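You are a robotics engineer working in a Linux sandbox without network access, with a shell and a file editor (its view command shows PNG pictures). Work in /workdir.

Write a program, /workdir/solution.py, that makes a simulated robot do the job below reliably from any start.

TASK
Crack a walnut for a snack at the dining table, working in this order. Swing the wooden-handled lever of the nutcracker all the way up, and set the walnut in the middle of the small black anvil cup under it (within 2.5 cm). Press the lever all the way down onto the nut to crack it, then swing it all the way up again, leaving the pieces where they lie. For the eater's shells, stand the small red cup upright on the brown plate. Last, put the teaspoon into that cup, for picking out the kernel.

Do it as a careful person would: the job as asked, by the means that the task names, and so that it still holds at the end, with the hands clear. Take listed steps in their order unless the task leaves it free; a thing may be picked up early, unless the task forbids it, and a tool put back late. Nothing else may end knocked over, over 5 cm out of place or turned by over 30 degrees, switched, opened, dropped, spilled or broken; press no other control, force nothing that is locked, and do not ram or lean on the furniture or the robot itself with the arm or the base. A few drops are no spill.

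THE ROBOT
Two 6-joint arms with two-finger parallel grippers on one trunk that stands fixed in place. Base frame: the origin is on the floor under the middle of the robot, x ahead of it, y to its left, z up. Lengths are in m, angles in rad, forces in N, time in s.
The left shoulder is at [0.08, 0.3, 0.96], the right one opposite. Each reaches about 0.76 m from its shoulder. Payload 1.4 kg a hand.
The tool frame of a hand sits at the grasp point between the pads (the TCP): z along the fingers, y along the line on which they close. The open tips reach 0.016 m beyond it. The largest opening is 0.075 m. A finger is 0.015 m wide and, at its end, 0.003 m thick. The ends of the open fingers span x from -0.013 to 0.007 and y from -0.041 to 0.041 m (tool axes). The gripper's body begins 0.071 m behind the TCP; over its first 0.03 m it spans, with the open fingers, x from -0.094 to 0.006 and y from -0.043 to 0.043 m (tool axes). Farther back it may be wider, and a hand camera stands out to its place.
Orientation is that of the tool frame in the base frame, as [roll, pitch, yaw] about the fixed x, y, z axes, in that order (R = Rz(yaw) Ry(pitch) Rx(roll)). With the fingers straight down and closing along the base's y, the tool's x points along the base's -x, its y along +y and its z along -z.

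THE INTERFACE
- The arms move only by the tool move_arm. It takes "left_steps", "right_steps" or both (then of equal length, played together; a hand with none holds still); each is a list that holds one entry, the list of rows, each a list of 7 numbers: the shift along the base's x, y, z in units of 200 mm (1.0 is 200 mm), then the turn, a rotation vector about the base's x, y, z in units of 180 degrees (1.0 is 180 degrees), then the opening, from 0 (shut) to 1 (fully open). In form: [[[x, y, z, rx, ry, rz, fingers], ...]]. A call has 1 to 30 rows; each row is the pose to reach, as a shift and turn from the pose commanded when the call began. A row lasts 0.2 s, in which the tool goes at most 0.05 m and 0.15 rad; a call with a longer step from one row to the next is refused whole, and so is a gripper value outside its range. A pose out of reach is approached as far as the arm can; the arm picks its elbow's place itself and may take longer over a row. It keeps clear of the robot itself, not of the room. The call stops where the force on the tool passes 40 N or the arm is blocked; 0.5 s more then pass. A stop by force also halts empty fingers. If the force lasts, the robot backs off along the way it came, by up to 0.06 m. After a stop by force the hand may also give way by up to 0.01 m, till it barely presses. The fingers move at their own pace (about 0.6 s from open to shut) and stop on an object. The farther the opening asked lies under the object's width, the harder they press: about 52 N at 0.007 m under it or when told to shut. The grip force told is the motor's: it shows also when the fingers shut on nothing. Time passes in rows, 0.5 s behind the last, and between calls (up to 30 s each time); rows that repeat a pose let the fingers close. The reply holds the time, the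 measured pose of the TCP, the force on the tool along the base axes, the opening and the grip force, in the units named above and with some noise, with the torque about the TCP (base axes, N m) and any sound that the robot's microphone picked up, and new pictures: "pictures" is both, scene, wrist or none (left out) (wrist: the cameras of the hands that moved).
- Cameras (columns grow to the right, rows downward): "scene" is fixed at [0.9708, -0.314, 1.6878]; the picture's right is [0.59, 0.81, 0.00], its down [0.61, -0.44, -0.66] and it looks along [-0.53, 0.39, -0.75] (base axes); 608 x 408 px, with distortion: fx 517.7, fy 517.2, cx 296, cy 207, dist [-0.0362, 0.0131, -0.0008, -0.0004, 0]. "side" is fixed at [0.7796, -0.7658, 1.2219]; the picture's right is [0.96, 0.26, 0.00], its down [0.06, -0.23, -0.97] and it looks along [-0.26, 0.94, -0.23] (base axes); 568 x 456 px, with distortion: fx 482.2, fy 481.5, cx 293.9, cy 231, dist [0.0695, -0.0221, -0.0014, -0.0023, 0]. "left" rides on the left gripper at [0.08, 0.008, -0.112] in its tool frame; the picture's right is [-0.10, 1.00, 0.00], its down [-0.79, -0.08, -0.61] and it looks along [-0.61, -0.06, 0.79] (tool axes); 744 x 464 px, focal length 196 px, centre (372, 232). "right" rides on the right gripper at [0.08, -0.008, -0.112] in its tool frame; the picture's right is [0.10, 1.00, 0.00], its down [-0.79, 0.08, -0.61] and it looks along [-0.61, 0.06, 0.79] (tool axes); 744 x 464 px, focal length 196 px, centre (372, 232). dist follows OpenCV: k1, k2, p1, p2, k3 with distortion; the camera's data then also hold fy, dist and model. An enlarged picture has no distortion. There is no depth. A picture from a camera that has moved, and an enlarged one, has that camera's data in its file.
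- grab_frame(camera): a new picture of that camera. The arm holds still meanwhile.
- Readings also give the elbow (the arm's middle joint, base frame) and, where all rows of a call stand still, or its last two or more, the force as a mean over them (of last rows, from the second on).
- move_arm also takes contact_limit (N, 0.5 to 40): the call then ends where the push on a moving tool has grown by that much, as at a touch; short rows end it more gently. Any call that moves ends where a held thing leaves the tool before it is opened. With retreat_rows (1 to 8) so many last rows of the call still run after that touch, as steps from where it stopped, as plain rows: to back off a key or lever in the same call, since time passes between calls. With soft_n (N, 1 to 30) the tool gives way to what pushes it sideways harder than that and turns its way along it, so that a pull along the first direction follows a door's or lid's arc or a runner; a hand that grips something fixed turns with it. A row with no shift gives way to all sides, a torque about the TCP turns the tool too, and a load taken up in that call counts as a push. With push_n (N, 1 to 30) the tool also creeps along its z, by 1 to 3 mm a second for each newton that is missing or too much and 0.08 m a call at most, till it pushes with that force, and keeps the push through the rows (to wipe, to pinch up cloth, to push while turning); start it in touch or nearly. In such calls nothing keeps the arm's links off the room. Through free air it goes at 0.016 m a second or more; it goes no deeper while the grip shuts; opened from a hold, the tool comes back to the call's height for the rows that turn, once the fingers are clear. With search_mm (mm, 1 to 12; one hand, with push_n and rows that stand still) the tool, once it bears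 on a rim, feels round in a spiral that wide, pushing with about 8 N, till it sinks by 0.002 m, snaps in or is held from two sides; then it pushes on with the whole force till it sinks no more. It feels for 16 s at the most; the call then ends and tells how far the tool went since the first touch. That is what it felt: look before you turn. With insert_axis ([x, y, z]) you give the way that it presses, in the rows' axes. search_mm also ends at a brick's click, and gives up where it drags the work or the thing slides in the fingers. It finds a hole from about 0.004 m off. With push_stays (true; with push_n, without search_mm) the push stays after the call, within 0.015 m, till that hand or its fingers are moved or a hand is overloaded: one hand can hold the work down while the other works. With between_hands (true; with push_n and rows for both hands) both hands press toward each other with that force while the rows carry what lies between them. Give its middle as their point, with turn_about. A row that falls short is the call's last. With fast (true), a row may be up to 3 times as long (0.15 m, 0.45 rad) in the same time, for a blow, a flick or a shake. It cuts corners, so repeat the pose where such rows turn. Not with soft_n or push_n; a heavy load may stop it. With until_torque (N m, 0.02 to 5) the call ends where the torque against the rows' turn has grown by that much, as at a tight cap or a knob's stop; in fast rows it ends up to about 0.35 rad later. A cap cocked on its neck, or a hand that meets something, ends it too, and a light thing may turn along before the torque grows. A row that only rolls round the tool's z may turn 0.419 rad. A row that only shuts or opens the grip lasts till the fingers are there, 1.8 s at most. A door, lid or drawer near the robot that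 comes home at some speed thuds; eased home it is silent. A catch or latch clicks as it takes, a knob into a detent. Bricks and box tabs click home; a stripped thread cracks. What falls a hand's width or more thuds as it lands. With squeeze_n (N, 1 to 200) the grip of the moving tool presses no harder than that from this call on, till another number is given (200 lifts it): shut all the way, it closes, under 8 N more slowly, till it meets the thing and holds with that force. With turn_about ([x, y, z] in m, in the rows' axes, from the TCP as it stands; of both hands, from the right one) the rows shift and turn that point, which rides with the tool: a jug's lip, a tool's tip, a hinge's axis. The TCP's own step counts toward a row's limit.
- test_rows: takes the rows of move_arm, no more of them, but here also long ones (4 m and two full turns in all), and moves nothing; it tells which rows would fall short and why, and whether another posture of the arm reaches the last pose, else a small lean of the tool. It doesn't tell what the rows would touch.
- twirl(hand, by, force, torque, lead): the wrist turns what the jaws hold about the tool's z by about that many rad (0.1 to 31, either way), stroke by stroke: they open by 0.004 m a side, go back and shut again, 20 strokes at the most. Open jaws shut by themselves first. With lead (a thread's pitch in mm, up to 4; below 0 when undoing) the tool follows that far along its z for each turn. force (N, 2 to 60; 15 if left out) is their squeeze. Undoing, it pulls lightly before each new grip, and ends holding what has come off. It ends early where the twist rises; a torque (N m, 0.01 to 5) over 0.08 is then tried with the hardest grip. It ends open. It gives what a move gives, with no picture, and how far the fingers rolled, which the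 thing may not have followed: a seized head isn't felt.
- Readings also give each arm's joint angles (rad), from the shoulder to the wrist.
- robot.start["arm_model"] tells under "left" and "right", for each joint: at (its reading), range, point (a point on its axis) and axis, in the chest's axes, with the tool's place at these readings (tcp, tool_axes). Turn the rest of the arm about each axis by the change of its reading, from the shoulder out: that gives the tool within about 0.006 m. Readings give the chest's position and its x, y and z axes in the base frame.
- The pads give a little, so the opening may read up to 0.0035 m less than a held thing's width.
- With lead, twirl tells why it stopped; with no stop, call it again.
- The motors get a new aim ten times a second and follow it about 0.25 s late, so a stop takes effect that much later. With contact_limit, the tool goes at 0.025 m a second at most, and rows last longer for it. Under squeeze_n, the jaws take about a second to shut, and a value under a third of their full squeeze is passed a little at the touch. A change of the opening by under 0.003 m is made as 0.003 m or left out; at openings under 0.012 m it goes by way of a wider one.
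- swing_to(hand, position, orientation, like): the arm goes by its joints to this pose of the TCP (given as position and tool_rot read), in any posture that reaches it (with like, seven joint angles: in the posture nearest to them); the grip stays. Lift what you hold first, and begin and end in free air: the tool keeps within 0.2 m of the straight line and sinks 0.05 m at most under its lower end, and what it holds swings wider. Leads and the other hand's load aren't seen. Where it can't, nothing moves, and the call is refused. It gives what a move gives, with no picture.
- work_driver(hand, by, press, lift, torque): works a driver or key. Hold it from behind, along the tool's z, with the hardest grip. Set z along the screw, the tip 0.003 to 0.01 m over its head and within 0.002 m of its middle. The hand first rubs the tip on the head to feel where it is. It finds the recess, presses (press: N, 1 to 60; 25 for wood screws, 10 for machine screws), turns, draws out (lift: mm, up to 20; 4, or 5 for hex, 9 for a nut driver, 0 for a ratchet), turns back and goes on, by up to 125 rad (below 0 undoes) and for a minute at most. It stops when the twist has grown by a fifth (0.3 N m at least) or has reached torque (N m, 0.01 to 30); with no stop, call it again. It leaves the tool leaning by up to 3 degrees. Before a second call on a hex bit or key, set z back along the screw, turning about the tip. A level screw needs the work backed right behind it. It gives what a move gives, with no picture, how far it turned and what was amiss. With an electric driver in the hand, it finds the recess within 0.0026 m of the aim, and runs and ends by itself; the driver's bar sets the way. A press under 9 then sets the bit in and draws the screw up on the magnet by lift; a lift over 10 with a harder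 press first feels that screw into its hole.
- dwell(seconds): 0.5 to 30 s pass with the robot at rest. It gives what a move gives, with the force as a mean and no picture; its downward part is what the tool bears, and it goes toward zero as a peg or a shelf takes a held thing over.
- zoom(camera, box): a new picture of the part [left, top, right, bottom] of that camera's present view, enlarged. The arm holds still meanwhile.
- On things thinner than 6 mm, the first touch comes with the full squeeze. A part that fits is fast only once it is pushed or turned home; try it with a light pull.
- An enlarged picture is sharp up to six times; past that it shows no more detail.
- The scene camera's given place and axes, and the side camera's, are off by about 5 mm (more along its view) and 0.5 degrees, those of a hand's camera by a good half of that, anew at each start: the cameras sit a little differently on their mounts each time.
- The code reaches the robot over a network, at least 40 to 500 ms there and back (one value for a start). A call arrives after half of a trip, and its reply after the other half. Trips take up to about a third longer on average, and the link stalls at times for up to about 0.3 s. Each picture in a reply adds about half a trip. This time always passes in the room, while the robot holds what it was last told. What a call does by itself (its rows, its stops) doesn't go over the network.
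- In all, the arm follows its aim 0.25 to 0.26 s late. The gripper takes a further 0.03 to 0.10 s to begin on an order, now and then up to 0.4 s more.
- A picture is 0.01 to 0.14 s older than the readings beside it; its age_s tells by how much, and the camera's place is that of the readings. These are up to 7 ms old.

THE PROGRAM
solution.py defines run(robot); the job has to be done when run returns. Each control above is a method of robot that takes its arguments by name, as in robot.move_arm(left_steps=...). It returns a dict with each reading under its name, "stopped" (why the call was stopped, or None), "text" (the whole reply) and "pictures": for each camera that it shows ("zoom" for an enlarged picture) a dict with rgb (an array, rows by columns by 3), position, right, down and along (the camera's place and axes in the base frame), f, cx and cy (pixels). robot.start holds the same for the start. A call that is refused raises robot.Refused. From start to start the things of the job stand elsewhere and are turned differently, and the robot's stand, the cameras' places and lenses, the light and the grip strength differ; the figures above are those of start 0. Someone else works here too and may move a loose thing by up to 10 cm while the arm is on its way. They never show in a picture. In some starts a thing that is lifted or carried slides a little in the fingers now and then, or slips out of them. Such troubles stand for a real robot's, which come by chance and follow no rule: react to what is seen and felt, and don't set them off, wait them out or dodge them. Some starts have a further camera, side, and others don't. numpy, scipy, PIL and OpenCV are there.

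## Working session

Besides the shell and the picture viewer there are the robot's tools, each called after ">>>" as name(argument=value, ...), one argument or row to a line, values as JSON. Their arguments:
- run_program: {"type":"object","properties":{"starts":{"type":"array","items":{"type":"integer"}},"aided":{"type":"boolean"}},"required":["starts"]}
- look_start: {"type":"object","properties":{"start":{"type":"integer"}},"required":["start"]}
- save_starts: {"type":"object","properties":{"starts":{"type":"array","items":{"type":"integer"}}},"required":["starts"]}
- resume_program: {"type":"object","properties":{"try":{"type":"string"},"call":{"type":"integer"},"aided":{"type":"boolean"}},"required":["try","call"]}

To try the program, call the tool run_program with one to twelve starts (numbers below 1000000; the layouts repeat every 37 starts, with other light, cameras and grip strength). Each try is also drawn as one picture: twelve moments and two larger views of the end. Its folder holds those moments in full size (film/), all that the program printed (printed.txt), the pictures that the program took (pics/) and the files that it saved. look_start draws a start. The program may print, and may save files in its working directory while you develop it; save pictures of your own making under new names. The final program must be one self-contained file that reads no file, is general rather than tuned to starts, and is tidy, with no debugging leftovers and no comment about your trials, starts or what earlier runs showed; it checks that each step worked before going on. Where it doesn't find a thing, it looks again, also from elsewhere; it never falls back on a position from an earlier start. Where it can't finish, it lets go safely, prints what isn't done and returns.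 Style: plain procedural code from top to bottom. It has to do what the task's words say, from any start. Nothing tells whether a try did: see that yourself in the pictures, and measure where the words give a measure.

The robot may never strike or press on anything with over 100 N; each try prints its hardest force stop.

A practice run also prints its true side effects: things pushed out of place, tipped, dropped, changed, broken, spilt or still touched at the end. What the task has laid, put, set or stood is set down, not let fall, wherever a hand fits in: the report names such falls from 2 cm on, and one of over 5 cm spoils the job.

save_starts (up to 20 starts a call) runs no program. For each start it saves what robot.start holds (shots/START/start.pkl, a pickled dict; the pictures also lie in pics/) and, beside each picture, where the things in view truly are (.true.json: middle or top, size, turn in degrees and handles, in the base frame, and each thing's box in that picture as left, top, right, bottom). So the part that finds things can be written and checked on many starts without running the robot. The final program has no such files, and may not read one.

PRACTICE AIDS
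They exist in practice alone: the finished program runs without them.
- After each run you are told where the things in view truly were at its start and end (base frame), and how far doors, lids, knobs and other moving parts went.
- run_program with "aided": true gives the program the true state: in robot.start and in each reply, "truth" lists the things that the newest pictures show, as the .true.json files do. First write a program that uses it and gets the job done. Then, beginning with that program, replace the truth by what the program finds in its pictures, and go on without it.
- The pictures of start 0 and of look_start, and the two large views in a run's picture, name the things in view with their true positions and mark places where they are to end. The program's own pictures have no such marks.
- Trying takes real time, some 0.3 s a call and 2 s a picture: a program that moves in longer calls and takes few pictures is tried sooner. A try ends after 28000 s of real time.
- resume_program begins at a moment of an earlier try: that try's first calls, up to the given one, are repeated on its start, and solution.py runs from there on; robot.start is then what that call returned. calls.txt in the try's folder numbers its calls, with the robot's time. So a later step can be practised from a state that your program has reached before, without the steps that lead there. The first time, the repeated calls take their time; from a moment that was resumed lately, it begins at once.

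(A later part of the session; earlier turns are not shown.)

```bash
cd /workdir && ls dev runs && wc -l dev/*.py && cat dev/p1.py
```

```text
dev:
__pycache__
dbg.py
det.py
det_scene0.pkl
det_scene20.pkl
dims.pkl
dims.py
f2.py
fing.py
hy.py
jo.py
logrobot.py
m.jpg
m2.jpg
mont.py
o.txt
o1.txt
o2.txt
p1.py
p3.py
p4.py
plan0.py
plan1.py
tab.py
v0.py
wr.pkl
wr.py
x1.py

runs:
003_start0
004_start1
004_start12
004_start2
004_start8
005_start1
006_start1
   38 dev/dbg.py
   31 dev/det.py
   28 dev/dims.py
    9 dev/f2.py
   38 dev/fing.py
   21 dev/hy.py
   21 dev/jo.py
   35 dev/logrobot.py
   17 dev/mont.py
  330 dev/p1.py
  307 dev/p3.py
   93 dev/p4.py
    7 dev/plan0.py
   13 dev/plan1.py
   11 dev/tab.py
  102 dev/v0.py
   34 dev/wr.py
   27 dev/x1.py
 1162 total
"""Crack a walnut, stand the red cup on the plate and put the teaspoon into it.

Every thing is modelled as a few convex solids. Their outlines, fitted to the
edges in a picture, tell where the things are and, in a hand's picture, how far
that hand truly is from its reading. The same solids serve to choose grips and
ways that touch nothing. Poses are 4 x 4 matrices in the base frame.
"""
import itertools
from collections import namedtuple
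from types import SimpleNamespace

import cv2
import numpy as np
from numpy.linalg import inv, norm
from scipy.spatial import ConvexHull
from scipy.spatial.transform import Rotation

DEG = np.pi / 180
HANDS = ("left", "right")
TABLE_Z = 0.76
WORK_AREA = np.array([[0.25, -0.5], [0.85, 0.7]])
FULL_OPEN = 0.075

# The nutcracker, from the middle of its board's underside.
PIVOT = (0, 0.095, 0.074)
ANVIL = (0, 0.047, 0.030)
HANDLE = (0, -0.245, 0)
LEVER_DOWN, LEVER_LEVEL, LEVER_UP = 10 * DEG, -4 * DEG, -75 * DEG
LEVER_OPENING = 0.044

WALNUT_HEIGHT = 0.0145  # of its middle, when it lies
PLATE_FLOOR = 0.007
CUP_FLOOR, CUP_HEIGHT, CUP_WALL_RADIUS = 0.007, 0.045, 0.043
SPOON_TIP = (0.07, 0, 0.005)

Solid = namedtuple("Solid", "shade corners planes")


class Unfinished(Exception):
    """A step of the job cannot be done."""


# ---------------------------------------------------------------- geometry

def shift(x=0.0, y=0.0, z=0.0):
    pose = np.eye(4)
    pose[:3, 3] = x, y, z
    return pose


def turn(x=0.0, y=0.0, z=0.0):
    """The turn by a rotation vector."""
    pose = np.eye(4)
    pose[:3, :3] = cv2.Rodrigues(np.array([x, y, z], float))[0]
    return pose


def carry(pose, points):
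    """Points given in the frame of a pose, in the frame outside it."""
    return np.asarray(points) @ pose[:3, :3].T + pose[:3, 3]


def turn_between(start, end):
    return Rotation.from_matrix(end[:3, :3] @ start[:3, :3].T).as_rotvec()


def heading(pose):
    return np.arctan2(pose[1, 0], pose[0, 0])


def solid(shade, corners):
    planes = np.unique(ConvexHull(corners).equations.round(6), axis=0)
    return Solid(shade, np.asarray(corners), planes)


def lathe(profile, sides=28):
    """Corners of a body turned about z from (radius, height) pairs."""
    angles = np.arange(sides) * 2 * np.pi / sides
    return np.array([(r * np.cos(a), r * np.sin(a), z) for r, z in profile for a in angles])


def block(low, high, bevel=0.001):
    signs = np.array(list(itertools.product((-1, 1), repeat=3)))
    half = np.subtract(high, low) / 2
    return np.vstack([signs * (half - bevel * (1 - axis)) for axis in np.eye(3)]) + low + half


def bar(radius, start, end):
    """Corners of a round bar along -y."""
    return carry(turn(x=90 * DEG), lathe([(radius, start), (radius, end)], 14))


def hand_shape(opening):
    """The fingers and the gripper's body as its own camera sees them."""
    finger = np.array([
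        (0.0065, 0, 0.0145), (0.0065, 0.002, 0.0145), (-0.009, 0, 0.013),
        (0.0065, 0.006, -0.018), (-0.067, 0, -0.064), (0.0065, 0, -0.07),
        (0.0065, 0.022, -0.057), (0.0065, 0.022, -0.07)]) + (0, opening / 2, 0)
    solids = [solid("grey", piece * (1, side, 1))
              for side in (-1, 1) for piece in (finger[:6], finger[3:])]
    return solids + [solid(None, block((-0.094, -0.07, -0.11), (0.008, 0.07, -0.064))),
                     solid(None, block((-0.08, -0.04, -0.2), (-0.008, 0.04, -0.11)))]


BALL = lathe([(np.cos(a), np.sin(a)) for a in np.linspace(-1.35, 1.35, 9)], 16)
SHAPES = {
    "nutcracker": [
        solid("brown", block((-0.06, -0.125, 0), (0.06, 0.125, 0.02), 0.0025)),
        solid("black", block((-0.015, 0.08, 0.02), (0.015, 0.11, 0.078))),
        solid("black", lathe([(0.022, -0.0098), (0.022, 0.003), (0.02, 0.005)]) + ANVIL)],
    "lever": [
        solid("black", bar(0.006, 0, 0.2)),
        solid("black", lathe([(0.014, -0.011), (0.014, -0.005)], 14) + (0, -0.048, 0)),
        solid("wood", bar(0.0113, 0.2, 0.279))],
    "plate": [solid("glaze", lathe([(0.056, 0), (0.0995, 0.021), (0.0995, 0.023)], 48))],
    "cup": [solid("red", lathe([(0.039, 0), (0.044, 0.022), (0.045, CUP_HEIGHT)]))],
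    "walnut": [solid("shell", BALL * (0.019, 0.0158, 0.0155))],
    "spoon": [
        solid("steel", lathe([(0.6, 0.001), (1, 0.0062)], 20) * (0.0212, 0.014, 1) + (0.0485, 0, 0)),
        solid("steel", [(x, side * y, z - depth) for side in (-1, 1) for depth in (0, 0.002)
                        for x, y, z in ((0.028, 0.002, 0.006), (-0.07, 0.0043, 0.003))])],
}


def lever_pose(nutcracker, angle):
    return nutcracker @ shift(*PIVOT) @ turn(x=angle)


# ------------------------------------------------------ outlines in pictures

def make_view(picture):
    """A picture's camera, its Lab colours and their slopes."""
    lab = cv2.cvtColor(picture["rgb"].astype(np.float32) / 255, cv2.COLOR_RGB2Lab)
    pose = shift(*picture["position"])
    axes = np.column_stack([picture[axis] for axis in ("right", "down", "along")])
    pose[:3, :3] = Rotation.from_matrix(axes).as_matrix()
    return SimpleNamespace(pose=pose, f=picture["f"], size=np.array(lab.shape[1::-1]),
                           centre=np.array([picture["cx"], picture["cy"]]) - 0.5,
                           lab=lab, slopes=colour_slopes(lab, 0.8))


def colour_slopes(lab, blur):
    smooth = cv2.GaussianBlur(lab, (0, 0), blur)
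    return cv2.Sobel(smooth, -1, 1, 0) * blur / 8, cv2.Sobel(smooth, -1, 0, 1) * blur / 8


def project(view, points):
    local = carry(inv(view.pose), points)
    return local[..., :2] / np.maximum(local[..., 2:], 1e-3) * view.f + view.centre


def pixels_per_metre(view, points):
    return view.f / np.maximum(carry(inv(view.pose), points)[..., 2], 0.02)


def read_pixels(image, pixels):
    """The image at a table (rows by columns by 2) of places; zero outside it."""
    return cv2.remap(image, pixels.astype(np.float32), None, cv2.INTER_LINEAR)


def edge_strength(slope_x, slope_y, normals):
    """How much faster the colour changes along the normals than across them."""
    nx, ny = normals[..., :1], normals[..., 1:]
    along = norm(slope_x * nx + slope_y * ny, axis=-1)
    across = norm(slope_x * ny - slope_y * nx, axis=-1)
    return along, np.maximum(along - 1.5 * across, 0) / (along + 1.5)


def ray_entry(part, eye, points):
    """Where rays enter a solid, as shares of the way to the points; inf if they miss."""
    rate = (points - eye) @ part.planes[:, :3].T + 1e-12
    share = -(part.planes[:, :3] @ eye + part.planes[:, 3]) / rate
    enter = np.where(rate < 0, share, 0).max(axis=1)
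    leave = np.where(rate > 0, share, np.inf).min(axis=1)
    return np.where(enter < leave, enter, np.inf)


def silhouette(view, corners):
    """Points along a convex solid's outline, and its outward normals in the picture."""
    depth = carry(inv(view.pose), corners)[:, 2:] - 0.01
    ahead = depth[:, 0] > 0
    if not ahead.any():
        return np.zeros((0, 3)), np.zeros((0, 2))
    share = depth[ahead, None] / (depth[ahead, None] - depth[~ahead])
    cut = corners[ahead, None] * (1 - share) + corners[~ahead] * share
    corners = np.vstack([corners[ahead], cut.reshape(-1, 3)])
    pixels = project(view, corners)
    ring = cv2.convexHull(pixels.astype(np.float32), returnPoints=False)[:, 0]
    ring = np.append(ring, ring[0])
    run = np.append(0, np.cumsum(norm(np.diff(corners[ring], axis=0), axis=1)))
    step = max(0.002, 2 / pixels_per_metre(view, corners.mean(axis=0)))
    at = np.arange(step / 2, run[-1], step)
    points = np.column_stack([np.interp(at, run, axis) for axis in corners[ring].T])
    normals = np.diff(pixels[ring], axis=0)[np.searchsorted(run, at) - 1, ::-1] * (1, -1)
    return points, normals / norm(normals, axis=1, keepdims=True)


def outline(view, name, poses, shapes):
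    """The points and normals of a thing's outline that show among the other things."""
    all_points, all_normals = [], []
    for part in shapes[name]:
        if part.shade is None:
            continue
        points, normals = silhouette(view, carry(poses[name], part.corners))
        pixels = project(view, points)
        shown = np.all((pixels > 4) & (pixels < view.size - 5), axis=1)
        points, normals = points[shown], normals[shown]
        beside = points + normals @ view.pose[:3, :2].T * 2 / pixels_per_metre(view, points)[:, None]
        shown = np.ones(len(points), bool)
        for owner, pose in poses.items():
            eye, ends = carry(inv(pose), view.pose[:3, 3]), carry(inv(pose), beside)
            for other in shapes[owner]:
                if other is not part:
                    entry = ray_entry(other, eye, ends)
                    shown &= np.isinf(entry) if other.shade == part.shade else entry > 1 - 5 / view.f
        all_points.append(points[shown])
        all_normals.append(normals[shown])
    return np.vstack(all_points), np.vstack(all_normals)


def nearest_edges(view, points, normals, window):
    """For each outline point: pixels to the likeliest edge along its normal, and a weight."""
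    steps = np.linspace(-1, 1, 33) * (window[:, None] + 1)
    pixels = project(view, points)[:, None] + steps[..., None] * normals[:, None]
    slopes = [read_pixels(slope, pixels) for slope in view.slopes]
    along, clarity = edge_strength(*slopes, normals[:, None])
    peak = (along >= np.roll(along, 1, axis=1)) & (along > np.roll(along, -1, axis=1))
    peak[:, [0, -1]] = False
    merit = peak * clarity * along ** 0.3 * np.exp(-0.6 * (steps / window[:, None]) ** 2)
    best = np.arange(len(points)), merit.argmax(axis=1)
    return steps[best], np.clip(4 * clarity[best] - 0.6, 0, 1) * peak[best]


def fit(view, poses, spreads, windows=(5, 3, 2), shapes=SHAPES, riders=()):
    """Moves things, each within its spread along and about its own axes, onto their edges.

    With riders, the first of them carries the camera and the others with it.
    Changes poses and view in place. Gives, for each thing, the share of its
    shown outline that lies on an edge, and the number of points shown.
    """
    names = list(spreads)
    spread = np.concatenate([spreads[name] for name in names]) + 1e-7
    moved = np.zeros(len(spread))
    for window in windows:
        rows, support = [], {}
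        for name in poses:
            points, normals = outline(view, name, poses, shapes)
            support[name] = 0.0, 0
            if name in riders[:1] or not len(points):
                continue
            scale = pixels_per_metre(view, points)
            unit = np.maximum(1, 0.0008 * scale)
            gap, weight = nearest_edges(view, points, normals, window * unit)
            support[name] = np.mean(weight * (abs(gap) < 1.3 * unit)), len(points)
            off_axis = np.sum(normals * (project(view, points) - view.centre), axis=1) / view.f
            push = np.column_stack([normals, -off_axis]) @ view.pose[:3, :3].T * (scale / unit)[:, None]
            slope = np.zeros((len(points), len(names), 6))
            for index, mover in enumerate(names):
                sign = (mover == name) - (mover in riders[:1] and name not in riders)
                local = sign * push @ poses[mover][:3, :3]
                slope[:, index] = np.hstack([local, np.cross(carry(inv(poses[mover]), points), local)])
            rows.append((slope.reshape(len(points), -1), gap / unit, weight))
        if not rows:
            break
        slope, gap, weight = (np.concatenate(column) for column in zip(*rows))
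        step = np.zeros(len(spread))
        for tolerance in np.geomspace(window, 1, 6):
            trusted = slope.T * weight / (1 + ((slope @ step - gap) / tolerance) ** 2) ** 2 / 4
            step = np.linalg.solve(trusted @ slope + np.diag(spread ** -2),
                                   trusted @ gap - moved / spread ** 2)
        moved += step
        for name, change in zip(names, step.reshape(-1, 6)):
            motion = poses[name] @ shift(*change[:3]) @ turn(*change[3:]) @ inv(poses[name])
            move_along(view, poses, motion, riders if name in riders[:1] else [name], name in riders[:1])
    return support


def move_along(view, poses, motion, names, with_camera):
    for name in names:
        poses[name] = motion @ poses[name]
    if with_camera:
        view.pose = motion @ view.pose


def likely_poses(view, name, others, area, height, count):
    """The best places and headings in an area for a thing lying at a height, by its edges."""
    middle = np.append(area.mean(axis=0), height)
    pitch = 0.008 if name in ("nutcracker", "plate") else 0.004
    reach = pitch * pixels_per_metre(view, middle)
    slopes = colour_slopes(view.lab, max(0.8, reach / 4))
    spot = cv2.getStructuringElement(cv2.MORPH_ELLIPSE, (2 * int(0.6 * reach + 0.6) + 1,) * 2)
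    edges = np.array([cv2.dilate(edge_strength(*slopes, np.float32([np.cos(a), np.sin(a)]))[1], spot)
                      for a in np.arange(12) * 15 * DEG])
    edges[:, [0, -1]] = edges[:, :, [0, -1]] = 0
    grid = np.mgrid[area[0, 0]:area[1, 0]:pitch, area[0, 1]:area[1, 1]:pitch].reshape(2, -1).T
    grid = np.column_stack([grid, np.full(len(grid), height)])
    pixels = project(view, grid)
    free = np.all((pixels > 0) & (pixels < view.size), axis=1)
    for owner, pose in others.items():
        for part in SHAPES[owner]:
            free &= ray_entry(part, carry(inv(pose), view.pose[:3, 3]), carry(inv(pose), grid)) > 1
    grid, found = grid[free], []
    yaw_step = {"nutcracker": 5, "spoon": 5, "walnut": 45}.get(name, 360)
    for yaw in np.arange(0, 360, yaw_step) * DEG:
        pose = shift(*middle) @ turn(z=yaw)
        points, normals = outline(view, name, {name: pose}, SHAPES)
        if not len(points):
            continue
        few = np.linspace(0, len(points) - 1, 48).astype(int)
        lanes = np.round(np.arctan2(normals[few, 1], normals[few, 0]) / (15 * DEG)).astype(int) % 12
        pixels = project(view, grid[:, None] + points[few] - middle)
        pixels = np.clip(pixels + 0.5, 0, view.size - 1).astype(int)
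        score = edges[lanes, pixels[..., 1], pixels[..., 0]].mean(axis=1)
        found += [(score[i], shift(*grid[i]) @ turn(z=yaw)) for i in np.argsort(-score)[:60]]
    kept = []
    for _, pose in sorted(found, key=lambda entry: -entry[0]):
        if len(kept) < count and not any(
                norm(pose[:3, 3] - other[:3, 3]) < 0.02
                and (yaw_step > 5 or pose[:3, 0] @ other[:3, 0] > 0) for other in kept):
            kept.append(pose)
    return kept


def colours(view, name, pose):
    """Lab colours inside and around the outline of a thing's main solid."""
    corners = carry(pose, SHAPES[name][0].corners)
    points, middle = silhouette(view, corners)[0], corners.mean(axis=0)
    rings = np.array([middle + (points - middle) * size for size in (0.3, 0.55, 0.8, 1.5)])
    lab = read_pixels(view.lab, project(view, rings))
    return lab[:3].reshape(-1, 3), lab[3]
```

```bash
cd /workdir && cat dev/p3.py
```

```text
# ------------------------------------------------------------------ the arms

def tool_turn(yaw, tilt, lean=0.0):
    """Fingers down and headed at yaw, tilted ahead about the closing line, leaning left."""
    return turn(z=yaw) @ turn(x=lean) @ turn(y=np.pi - tilt)


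def read_pose(job, hand):
    pose = shift(*job.reading[hand.name + "_position"])
    pose[:3, :3] = Rotation.from_euler("xyz", job.reading[hand.name + "_tool_rot"]).as_matrix()
    return pose


def nudged(pose, change):
    """A pose shifted along, and turned on the spot about, the base's axes."""
    return shift(*pose[:3, 3] + change[:3]) @ turn(*change[3:]) @ shift(*-pose[:3, 3]) @ pose


def difference(start, end):
    return np.append(end[:3, 3] - start[:3, 3], turn_between(start, end))


def true_pose(job, hand):
    return nudged(read_pose(job, hand), hand.error)


def width(job, hand):
    return job.reading[hand.name + "_gripper_width"]


def posture(hand, pose):
    """Azimuth, pitch, swivel and roll for a tool pose, and the angle to spare in the joints."""
    wrist = carry(pose, (-0.044, 0, -0.166)) - (0.06, 0.3 * hand.side, 0.96)
    azimuth = np.arctan2(wrist[1], wrist[0])
    local = turn(z=-azimuth) @ pose
    pitch, swivel = np.arctan2(local[0, 2], -local[2, 2]), np.arcsin(local[1, 2])
    roll = np.arctan2(-local[1, 0], local[1, 1])
    out = norm(wrist[:2]) - 0.02 - 0.074 * np.sin(pitch)
    up = wrist[2] + 0.074 * np.cos(pitch)
    stretch = np.hypot(out, up) / 0.516
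    forearm = np.arctan2(out, up) + np.arccos(min(stretch, 1))
    spare = min(6 * (0.985 - stretch), stretch - 0.25, 1.5 - abs(2.9 - pitch - forearm),
                1.3 - abs(swivel), 2.0 - abs(roll))
    return np.array([azimuth, pitch, swivel, roll]), spare


def joints_spare(hand, poses):
    return min(posture(hand, nudged(pose, -hand.error))[1] for pose in poses)


def line(hand, start, end, step):
    """Poses along a straight line, turning the way that the wrist's joints can."""
    first, last = posture(hand, start)[0], posture(hand, end)[0]
    way = end[:3, 3] - start[:3, 3]
    count = 1 + int(max(norm(way) / step, abs(last - first).sum() / 0.14))
    poses = []
    for share in np.linspace(0, 1, count + 1)[1:]:
        azimuth, pitch, swivel, roll = first + share * (last - first)
        poses.append(shift(*start[:3, 3] + share * way) @ turn(z=azimuth) @ turn(y=-pitch)
                     @ turn(x=swivel) @ turn(z=roll) @ turn(y=np.pi))
    return poses


def send(job, hand, aims, **options):
    """Commands poses, as the arm reads them, one a row. False if the arm stopped early."""
    for first in range(0, len(aims), 30):
        part = aims[first:first + 30]
        rows = [[*(difference(hand.aim, aim) / np.repeat([0.2, np.pi], 3)).tolist(),
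                 float(min(hand.opening / FULL_OPEN, 1))] for aim in part]
        job.reading = job.robot.move_arm(**{hand.name + "_steps": [rows]}, **options)
        hand.aim = part[-1]
        if job.reading["stopped"]:
            dbg('STOP', job.reading["stopped"])  #D
            hand.aim = read_pose(job, hand)
            return False
    return True


def move(job, hand, stations, step=0.02):
    """Takes the hand through true poses on straight lines."""
    aims = [hand.aim]
    for station in stations:
        aims += line(hand, aims[-1], nudged(station, -hand.error), step)
    return send(job, hand, aims[1:])


def settle(job, hand, goal, tolerance=0.0015):
    """Moves to a pose close by and makes up for the friction that halts the arm short of it."""
    if not move(job, hand, [goal], 0.01):
        return False
    for gain in (0.9, 1, 1.3, 1.5, 1.5):
        missing = difference(true_pose(job, hand), goal)
        dbg('  settle', missing[:3] * 1e3, missing[3:] / DEG, level=2)  #D
        if norm(missing[:3]) < tolerance:
            break
        if norm(missing[:3]) > 0.025 or norm(missing[3:]) > 0.09:
            return False
        if not send(job, hand, [nudged(hand.aim, gain * missing)] * 2):
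            return False
    return norm(difference(true_pose(job, hand), goal)[:3]) < 0.008


def set_fingers(job, hand, opening, **options):
    hand.opening = opening
    send(job, hand, [hand.aim] * 3, **options)


# ------------------------------------------------------------ free ways

def hand_balls(opening):
    """Balls (x, y, z, radius) in the tool's frame that cover the hand, its camera and wrist."""
    finger = np.array([
        (0.005, 0.0015, 0.014, 0.002), (-0.009, 0.0015, 0.014, 0.002), (-0.002, 0.002, 0.004, 0.002),
        (0.003, 0.003, -0.006, 0.003), (-0.02, 0.003, -0.006, 0.003), (0, 0.005, -0.024, 0.005),
        (-0.033, 0.006, -0.027, 0.006), (-0.003, 0.009, -0.042, 0.009),
        (-0.005, 0.012, -0.062, 0.012), (-0.055, 0.012, -0.062, 0.012)]) + (0, opening / 2, 0, 0)
    body = [(x, y, -0.087, 0.017) for x in (-0.078, -0.044, -0.01) for y in (-0.032, 0, 0.032)]
    behind = [(-0.044, 0, -0.125, 0.04), (-0.044, 0, -0.175, 0.065), (-0.044, 0, -0.24, 0.055),
              (0.086, 0, -0.12, 0.018), (0.045, 0, -0.125, 0.012)]
    return np.vstack([finger, finger * (1, -1, 1, 1), body, behind])


def held_balls(name, grip):
    corners = np.vstack([part.corners for part in SHAPES[name]])[::3]
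    return np.column_stack([carry(grip, corners), np.zeros(len(corners))])


def clearance(things, poses, balls, skip=()):
    """The least gap between balls riding on any of these poses and the table or a thing."""
    centres = np.vstack([carry(pose, balls[:, :3]) for pose in poses])
    radii = np.tile(balls[:, 3], len(poses))
    least = 0.05 if "table" in skip else min(0.05, np.min(centres[:, 2] - radii) - TABLE_Z)
    for name, pose in things.items():
        if name in skip:
            continue
        local = carry(inv(pose), centres)
        for part in SHAPES[name]:
            to_box = norm(local - local.clip(part.corners.min(axis=0), part.corners.max(axis=0)), axis=1)
            near = to_box - radii < least
            if near.any():
                to_planes = (local[near] @ part.planes[:, :3].T + part.planes[:, 3]).max(axis=1)
                least = min(least, np.min(np.maximum(to_planes, to_box[near]) - radii[near]))
    return least


def travel(job, hand, goal, skip=()):
    """Goes to a pose by the lowest and shortest way that keeps clear of everything."""
    start = true_pose(job, hand)
    things = {name: pose for name, pose in job.things.items() if name != hand.held}
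    bodies = [(hand_balls(max(hand.opening, width(job, hand))), 0.025)]
    if hand.held:
        bodies.append((held_balls(hand.held, hand.grip), 0.012))
    wanted = [min(gap, clearance(things, [start, goal], balls, skip) - 0.002) for balls, gap in bodies]
    top = max(start[2, 3], goal[2, 3])
    ways = [[goal]]
    for back, rise in itertools.product((0, 0.06, 0.12, 0.2), (0, 0.02, 0.05, 0.1)):
        above = [shift(z=top + rise - pose[2, 3]) @ pose for pose in (start, goal)]
        limit = max(start[0, 3], goal[0, 3]) - back
        drawn = [shift(x=min(0, limit - pose[0, 3])) @ pose for pose in above]
        ways += [[above[0], *drawn, above[1], goal], [*drawn, goal]]
    best, best_way = -np.inf, None
    for way in ways:
        poses = sum((line(hand, a, b, 0.012) for a, b in zip([start] + way, way)), [])
        if joints_spare(hand, poses) < min(0, joints_spare(hand, [start, goal])) - 0.05:
            continue
        spare = min(clearance(things, poses, balls, skip) - gap for (balls, _), gap in zip(bodies, wanted))
        if spare > best:
            best, best_way = spare, way
        if best >= 0:
            break
    dbg('travel', hand.name, goal[:3, 3] * 1e3, 'way', [w is best_way for w in ways].index(True) if best_way else None, best * 1e3)  #D
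    if best < -0.012:
        raise Unfinished("the %s hand has no free way" % hand.name)
    return move(job, hand, best_way, 0.012 if hand.held else 0.028)


def park(job, hand):
    """Takes a hand off the table and out of the cameras' way."""
    goal = shift(0.2, 0.4 * hand.side, 0.97) @ tool_turn(35 * DEG * hand.side, 0)
    if norm(difference(true_pose(job, hand), goal)) > 0.1:
        travel(job, hand, goal)


# ------------------------------------------------------- looking from a hand

def hand_view(job, hand, picture):
    """The view of a hand's camera, placed where that camera is believed to be."""
    view = make_view(picture)
    view.pose = true_pose(job, hand) @ hand.mount_error @ inv(read_pose(job, hand)) @ view.pose
    return view


def measure_mount(job, hand):
    """Finds how the camera sits on the hand from the outline of the open fingers."""
    picture = job.robot.zoom(camera=hand.name, box=[222, 170, 522, 357])["pictures"]["zoom"]
    pose = true_pose(job, hand)
    poses = {"hand": pose}
    support = fit(hand_view(job, hand, picture), poses, {"hand": [0.004] * 3 + [0] * 3},
                  (8, 6, 4, 2, 2), {"hand": hand_shape(width(job, hand))})
    dbg('mount', hand.name, (inv(poses["hand"]) @ pose)[:3, 3] * 1e3, support)  #D
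    if support["hand"][0] > 0.5:
        hand.mount_error = inv(poses["hand"]) @ pose @ hand.mount_error
        hand.mount_known = True


def best_turn(view, poses, shapes, riders, span):
    """The turn of the hand, up to a span about each axis, that best lays outlines on edges."""
    outlines = [outline(view, name, poses, shapes) for name in poses if name not in riders]
    points, normals = (np.vstack(column)[::3] for column in zip(*outlines))
    if not len(points):
        return np.eye(4)
    angles = np.arange(-span, span + 0.001, 1.5 * DEG)
    motions = [nudged(poses["hand"], np.array([0, 0, rise, *axes])) @ inv(poses["hand"])
               for axes in itertools.product(angles, repeat=3) for rise in (-span / 10, 0, span / 10)]
    pixels = project(view, np.array([carry(inv(motion), points) for motion in motions]))
    slopes = [read_pixels(slope, pixels) for slope in colour_slopes(view.lab, 2)]
    return motions[edge_strength(*slopes, normals)[1].mean(axis=1).argmax()]


def look(job, hand, target=None):
    """Measures the hand's true pose, and the things round it, in a picture from that hand.

    Gives each thing's share of outline on edges and its number of points shown.
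    """
    if not hand.mount_known and width(job, hand) > 0.07:
        measure_mount(job, hand)
    view = hand_view(job, hand, job.robot.grab_frame(camera=hand.name)["pictures"][hand.name])
    poses = {**job.things, "hand": true_pose(job, hand)}
    shapes = {**SHAPES, "hand": hand_shape(width(job, hand))}
    riders = ["hand"]
    if hand.held:
        riders.append(hand.held)
        poses[hand.held] = poses["hand"] @ hand.grip
    span = 3 * DEG if hand.error.any() else 9 * DEG
    move_along(view, poses, best_turn(view, poses, shapes, riders, span), riders, True)
    spreads = {"hand": [span / 10] * 3 + [span / 3] * 3}
    support = fit(view, poses, spreads, (10, 7, 4), shapes, riders)
    for name in poses.keys() - {"hand", "nutcracker"}:
        if name == "lever":
            spreads[name] = [0, 0, 0, 2 * DEG, 0, 0]
        elif name == hand.held:
            spreads[name] = [0.003] * 3 + [5 * DEG] * 3
        else:
            spreads[name] = [0.004, 0.004, 0, 0, 0, 20 * DEG]
    support = fit(view, poses, spreads, (7, 4, 2, 2), shapes, riders)
    error = difference(read_pose(job, hand), poses["hand"])
    dbg('look', hand.name, error[:3] * 1e3, error[3:] / DEG, support)  #D
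    dbg_view(job, view, poses, shapes)  #D
    if sum(share * count for name, (share, count) in support.items() if name not in riders) > 60:
        hand.error = error
        for name in job.things:
            if support[name][0] > 0.45 and support[name][1] > 15:
                job.things[name] = poses[name]
    return support


# ------------------------------------------------------------------ the lever

def lever_angle(job, point):
    """The angle at which the lever points at a place."""
    _, y, z = carry(inv(lever_pose(job.things["nutcracker"], 0)), point)
    return np.arctan2(-z, -y)


def backed_off(pose, distance):
    return pose @ shift(z=-distance)


def on_handle(job, hold, angle):
    """The hand's pose round the handle; it rolls about the handle as the lever rises."""
    share = np.clip((angle - LEVER_LEVEL) / (LEVER_UP - LEVER_LEVEL), 0, 1)
    tilt, lean = hold[0] + (hold[1] - hold[0]) * share * (2 - share)
    return (lever_pose(job.things["nutcracker"], angle) @ shift(*HANDLE)
            @ tool_turn(-90 * DEG, tilt, lean) @ shift(z=0.012 * share))


def choose_lever_hold(job):
    """The hand, with its tilt and lean at either stop, that swings the lever best."""
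    balls = hand_balls(LEVER_OPENING)
    options = []
    for hand, *angles in itertools.product(
            job.hands, (-15, 0, 15), (35, 45, 55), (-15, 0, 15, 30), (90, 105, 120)):
        hold = np.reshape(angles, (2, 2)) * DEG
        poses = [on_handle(job, hold, angle) for angle in np.linspace(LEVER_DOWN, LEVER_UP - 6 * DEG, 7)]
        poses += [backed_off(poses[0], 0.07), backed_off(poses[-1], 0.07)]
        spare = joints_spare(hand, poses + [shift(z=-0.08) @ poses[0]])
        if spare > 0:
            gap = clearance(job.things, poses, balls, skip=["lever", "table"])
            unusual = abs(np.subtract(angles, (0, 45, 0, 90))).sum()
            options.append((min(spare, 0.4) + 40 * min(gap, 0.012) - unusual / 300, hand, hold))
            options[-1] += ((angles, spare, gap),)  #D
    if not options:
        raise Unfinished("the lever is out of reach")
    dbg('lever hold', max(options, key=lambda option: option[0])[1].name, max(options, key=lambda option: option[0])[3])  #D
    return max(options, key=lambda option: option[0])[1:3]


def new_job(robot):
    job = SimpleNamespace(robot=robot, reading=robot.start, things={}, hands=[])
    for name, side in zip(HANDS, (1, -1)):
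        hand = SimpleNamespace(name=name, side=side, error=np.zeros(6), mount_error=np.eye(4),
                               mount_known=False, opening=FULL_OPEN, held=None, grip=None)
        hand.aim = read_pose(job, hand)
        job.hands.append(hand)
    return job
```

```bash
cd /workdir && cat dev/p4.py; echo ------; cat dev/dbg.py; echo ------; cat dev/logrobot.py; echo -----; cat dev/x1.py; echo -----; cat dev/det.py; echo ----; cat dev/plan1.py
```

```text
# ------------------------------------------------- choosing grips and places

def raised(pose, height):
    return shift(z=height) @ pose


YAWS = np.arange(0, 360, 15) * DEG
Handling = namedtuple("Handling", "opening squeeze thinnest thickest base hover")
HANDLING = {
    "walnut": Handling(0.056, 18, 0.022, 0.042, "nutcracker", 0.022),
    "cup": Handling(0.034, 30, 0.0015, 0.016, "plate", 0.028),
    "spoon": Handling(0.028, 30, 0.001, 0.012, "cup", 0.055),
}


def grips_on(name):
    """(cost, tool pose in the thing's frame) for the ways to take a thing."""
    if name == "walnut":
        return [(0.4 * np.sin(yaw) ** 2 + abs(tilt - 25) / 300,
                 tool_turn(yaw, tilt * DEG) @ shift(0.003, 0, -0.006))
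                for yaw in YAWS for tilt in (-5, 10, 25, 40)]
    if name == "cup":
        return [(abs(tilt - 25) / 150,
                 turn(z=yaw) @ shift(0, side * CUP_WALL_RADIUS, CUP_HEIGHT - 0.013)
                 @ tool_turn(0, tilt * DEG) @ shift(0.005, 0, -0.002))
                for yaw in YAWS for side in (-1, 1) for tilt in range(20, 60, 6)]
    return [(abs(tilt - 10) / 150,
             shift(0.004, 0, 0.007 * abs(np.sin(tilt * DEG)))
             @ tool_turn(yaw, tilt * DEG) @ shift(0.002, 0, -0.016))
            for yaw in (0, np.pi) for tilt in range(-20, 40, 10)]


def places_for(name):
    """(cost, the thing's pose in the frame of what it goes on) for the ways to leave it."""
    if name == "walnut":
        return [(abs(pitch) / 200 + abs(roll) / 600,
                 shift(*ANVIL) @ shift(z=WALNUT_HEIGHT + 0.001)
                 @ turn(z=yaw) @ turn(y=pitch * DEG) @ turn(x=roll * DEG))
                for yaw in YAWS for pitch in range(-45, 60, 15) for roll in range(-45, 60, 15)]
    if name == "cup":
        return [(10 * back, shift(-back, 0, PLATE_FLOOR) @ turn(z=yaw))
                for yaw in YAWS for back in (0, 0.008)]
    return [((slope - 30) / 50 + abs(roll) / 150,
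             turn(z=yaw) @ shift(0.028, 0, CUP_FLOOR + 0.002)
             @ turn(y=slope * DEG) @ turn(x=roll * DEG) @ inv(shift(*SPOON_TIP)))
            for yaw in YAWS for slope in (33, 39, 45) for roll in range(-45, 60, 15)]


def risk(job, hand, name, pose, opening, rise):
    """The cost of a tool pose, and of the way up from it, for being near a limit or a thing."""
    poses = [pose, raised(pose, rise / 2), raised(pose, rise)]
    spare = joints_spare(hand, poses[:1])
    if spare < 0 or joints_spare(hand, poses[2:]) < 0:
        return np.inf
    balls = hand_balls(opening)
    fingers = balls[:, 2] > -0.03
    gap = min(clearance(job.things, poses, balls[fingers], skip=[name, "table"]) + 0.004,
              clearance(job.things, poses, balls[~fingers], skip=[name]) / 2)
    return np.inf if gap < 0.002 else 1.5 * max(0, 0.25 - spare) + 60 * max(0, 0.012 - gap)


def choose_place(job, hand, name, grip, places, bound=np.inf):
    """The cheapest of the places, under a bound, for a thing that sits in the tool at grip."""
    handling = HANDLING[name]
    base, tool_in_thing, chosen = job.things[handling.base], inv(grip), None
    for cost, place in places:
        pose = base @ place @ tool_in_thing
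        if cost >= bound or pose[2, 2] > -0.3 or (name == "walnut" and abs(pose[2, 1]) > 0.12):
            continue
        cost += risk(job, hand, name, pose, handling.thickest + 0.006, handling.hover)
        if cost < bound:
            bound, chosen = cost, place
    return bound, chosen


def choose_grip(job, name):
    """The hand and tool pose on a thing that serve best both to take it and to leave it."""
    places = sorted(places_for(name), key=lambda place: place[0])
    options = [(cost + risk(job, hand, name, job.things[name] @ tool, HANDLING[name].opening, 0.07), hand, tool)
               for hand in job.hands for cost, tool in grips_on(name)]
    least, chosen = np.inf, None
    for cost, hand, tool in sorted(options, key=lambda option: option[0])[:40]:
        if cost < least:
            more, place = choose_place(job, hand, name, inv(tool), places, least - cost)
            if place is not None:
                least, chosen = cost + more, (hand, tool)
                info = (cost, more, posture(hand, job.things[name] @ tool)[0] / DEG, posture(hand, job.things[HANDLING[name].base] @ place @ tool)[0] / DEG, Rotation.from_matrix(place[:3, :3]).as_euler('xyz') / DEG)  #D
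    if chosen is None:
        raise Unfinished("no hand can take the %s to its place" % name)
    dbg('grip', name, chosen[0].name, info)  #D
    return chosen
------
import os as _os, sys as _sys, time as _time
_sys.path.insert(0,'/workdir/dev')
from logrobot import Logged
_J=[None]; _F=[None]; _T0=_time.time()
NAMES={'nutcracker':'lever nutcracker','plate':'nut dish','cup':'custard cup','walnut':'walnut','spoon':'teaspoon'}
def _fmt(a):
    if isinstance(a,np.ndarray): return '['+' '.join('%.1f'%x for x in a.ravel())+']'
    if isinstance(a,dict): return ' '.join('%s:%s'%(k[:3],_fmt(v)) for k,v in a.items() if not(isinstance(v,tuple) and v[1]==0))
    if isinstance(a,(tuple,list)): return '('+','.join(_fmt(x) for x in a)+')'
    if isinstance(a,(float,np.floating)): return '%.3g'%a
    return str(a)
def dbg(*a,level=1):
    s=' '.join(_fmt(x) for x in a)
    if _J[0] is None:
        if level<2: print(s)
        return
    if _F[0] is None: _F[0]=open('dbg.txt','w')
    _F[0].write('%s%d %s\n'%('~' if level>1 else '',_J[0].n,s)); _F[0].flush()
def draw(view,poses,shapes=None):
    im=(cv2.cvtColor(view.lab,cv2.COLOR_Lab2BGR)*255).clip(0,255).astype(np.uint8)
    for n in poses:
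        for u in project(view,outline(view,n,poses,shapes or SHAPES)[0]): cv2.circle(im,tuple(np.round(u*8).astype(int).tolist()),6,(0,255,0),-1,shift=3)
    return im
def dbg_view(job,view,poses,shapes=None):
    if _J[0] is None: return
    _os.makedirs('fit',exist_ok=True); cv2.imwrite('fit/%03d.jpg'%_J[0].n,draw(view,poses,shapes))
def truth_things(T):
    out={}
    for n,k in NAMES.items():
        if k in T: out[n]=shift(*T[k]['centre'][:2],TABLE_Z+(WALNUT_HEIGHT if n=='walnut' else 0))@turn(z=T[k]['yaw']*DEG)
    out['lever']=lever_pose(out['nutcracker'],T['nutcracker lever']['now']*DEG)
    return out
def dbg_truth(*names):
    if _J[0] is None: return
    T=_J[0].truth
    for n in names:
        if n=='lever' and T: dbg('   TRUE lever',T['nutcracker lever']['now'])
        elif NAMES.get(n) in T: t=T[NAMES[n]]; dbg('   TRUE',n,np.array(t['centre'])*1e3,t['yaw'],t['tilt'])
------
import pickle, cv2, numpy as np, copy
def pack(r):
    r=dict(r)
    if r.get('pictures'):
        r['pictures']={k:{**v,'rgb':cv2.imencode('.png',v['rgb'])[1]} for k,v in r['pictures'].items()}
    return r
def unpack(r):
    if isinstance(r,dict) and r.get('pictures'):
        r['pictures']={k:{**v,'rgb':cv2.imdecode(v['rgb'],1)} for k,v in r['pictures'].items()}
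    return r
class Logged:
    def __init__(s,robot):
        s.r=robot; s.Refused=robot.Refused; s.start=robot.start; s.f=open('log.pkl','wb'); s.n=0
        s.truth={}; s.note(s.start)
        pickle.dump(('start',{},pack(s.start)),s.f)
    def note(s,r):
        for t in r.get('truth',[]) or []: s.truth[t['name']]=t
    def __getattr__(s,name):
        fn=getattr(s.r,name)
        def call(**kw):
            s.n+=1
            try: r=fn(**kw)
            except s.Refused as e:
                pickle.dump((name,kw,str(e)),s.f); raise
            s.note(r)
            pickle.dump((name,kw,pack(r)),s.f); s.f.flush()
            return r
        return call
def load(path):
    out=[]
    with open(path if path.endswith('.pkl') else path+'/log.pkl','rb') as f:
        while True:
            try: n,k,r=pickle.load(f)
            except EOFError: return out
            out.append((n,k,unpack(r)))
-----

def zoom_on(job, camera, area):
    c=job.robot.start['pictures'][camera]; v=make_view(c)
    u=project(v,np.array([(x,y,z) for x in area[:,0] for y in area[:,1] for z in (TABLE_Z,TABLE_Z+.05)]))
    lo,hi=np.clip(u.min(0)-6,0,v.size),np.clip(u.max(0)+6,0,v.size)
    if min(hi-lo)>20: return make_view(job.robot.zoom(camera=camera,box=[int(a) for a in (*lo,*hi)])['pictures']['zoom'])
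def run(robot):
    robot=Logged(robot); _J[0]=robot
    job=new_job(robot); job.things=truth_things(robot.truth)
    for h in job.hands: park(job,h)
    hand,hold=choose_lever_hold(job)
    g=on_handle(job,hold,LEVER_DOWN)
    travel(job,hand,backed_off(g,.09)); look(job,hand)
    hand.opening=LEVER_OPENING
    settle(job,hand,backed_off(g,.04),.003); look(job,hand)
    settle(job,hand,g,.002); look(job,hand)
    set_fingers(job,hand,.019); dbg(job.reading[hand.name+"_finger_force"])
    def rep(a):
        p=true_pose(job,hand); loc=carry(inv(lever_pose(job.things['nutcracker'],0)),p[:3,3])
        dbg('aim',a,'hand',lever_angle(job,p[:3,3])/DEG,'x,r',loc[0]*1e3,norm(loc[1:])*1e3,'true',robot.truth['nutcracker lever']['now'],job.reading[hand.name+'_wrist_force'],width(job,hand),difference(read_pose(job,hand),hand.aim)*np.repeat([1e3,1/DEG],3))
    a0=10
    for a in [0,-10,-25,-40,-55,-70,-76,-80,-84,-75]:
        send(job,hand,[nudged(on_handle(job,hold,x*DEG),-hand.error) for x in np.linspace(a0,a,6)[1:]],pictures='scene'); a0=a; rep(a)
    job.things['lever']=lever_pose(job.things['nutcracker'],LEVER_UP)
    set_fingers(job,hand,.05); look(job,hand)
    move(job,hand,[backed_off(on_handle(job,hold,LEVER_UP),.07)],.01); look(job,hand)
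    robot.dwell(seconds=10); robot.grab_frame(camera='scene'); dbg_truth('lever')
-----
import sys,pickle,json,glob,time; sys.path.insert(0,'dev')
from p1 import *
np.set_printoptions(suppress=True,linewidth=200)
N={'nutcracker':'lever nutcracker','plate':'nut dish','cup':'custard cup','walnut':'walnut','spoon':'teaspoon'}
def truth(s):
    T={}
    for f in glob.glob(f'shots/{s}/pics/*.true.json'):
        for t in json.load(open(f))['things']: T.setdefault(t['name'],t)
    return T
def und(p):
    K=np.array([[p['f'],0,p['cx']-.5],[0,p['fy'],p['cy']-.5],[0,0,1]]);K2=K.copy();K2[1,1]=p['f']
    return {**p,'rgb':cv2.undistort(p['rgb'],K,p['dist'],None,K2)}
if __name__=='__main__':
  out=[]
  for s in range(int(sys.argv[2]),int(sys.argv[3])):
    d=pickle.load(open(f'shots/{s}/start.pkl','rb')); T=truth(s); v=make_view(und(d['pictures'][sys.argv[1]])); known={}; line=f'{s}'
    for n in ['nutcracker','plate','cup','spoon','walnut']:
        t0=time.time()
        c=likely_poses(v,n,known,WORK_AREA,TABLE_Z+(WALNUT_HEIGHT if n=='walnut' else 0),6); R=[]
        for p in c:
            P={**known,n:p}; sup=fit(v,P,{n:[.01,.01,0,0,0,.2]},(3,2,2))[n]
            e=norm(P[n][:2,3]-T[N[n]]['centre'][:2]); ye=(heading(P[n])/DEG-T[N[n]]['yaw']+180)%360-180
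            ok=e<.035 and (n not in('spoon','nutcracker') or abs(ye)<10)
            i,o=colours(v,n,P[n]); R.append((ok,sup,P[n],e,np.median(i,0),np.median(o,0))); out.append((s,n)+R[-1])
        g=[i for i,r in enumerate(R) if r[0]]; b=[r[1][0] for r in R if not r[0]]
        line+=f' | {n[:3]} '+(f'#{g[0]} {R[g[0]][1][0]:.2f} e{R[g[0]][3]*1e3:.0f}' if g else 'MISS')+f' ({max(b+[0]):.2f})'
        if g:
            known[n]=R[g[0]][2]
            if n=='nutcracker': known['lever']=lever_pose(known[n],LEVER_DOWN)
    print(line,flush=True)
  pickle.dump(out,open(f'dev/det_{sys.argv[1]}{sys.argv[2]}.pkl','wb'))
----
import sys,pickle,time; sys.path.insert(0,'dev')
exec(''.join(open(f'dev/{f}.py').read() for f in['p1','p3','p4','dbg']))
from det import truth
for s in range(0,37,int(sys.argv[2])):
    job=new_job(SimpleNamespace(start=pickle.load(open(f'shots/{s}/start.pkl','rb')))); job.things=T=truth_things(truth(s)); t=time.time()
    T['lever']=lever_pose(T['nutcracker'],LEVER_UP); T['plate']=shift(*T['plate'][:3,3])
    n=sys.argv[1]
    if n!='walnut': del T['walnut']
    if n=='spoon': T['cup']=T['plate']@shift(z=PLATE_FLOOR)
    print(s,end=' ')
    try: choose_grip(job,n)
    except Unfinished as e: print(e, T[n][:2,3], heading(T[n])/DEG)
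print(time.time()-t)
```

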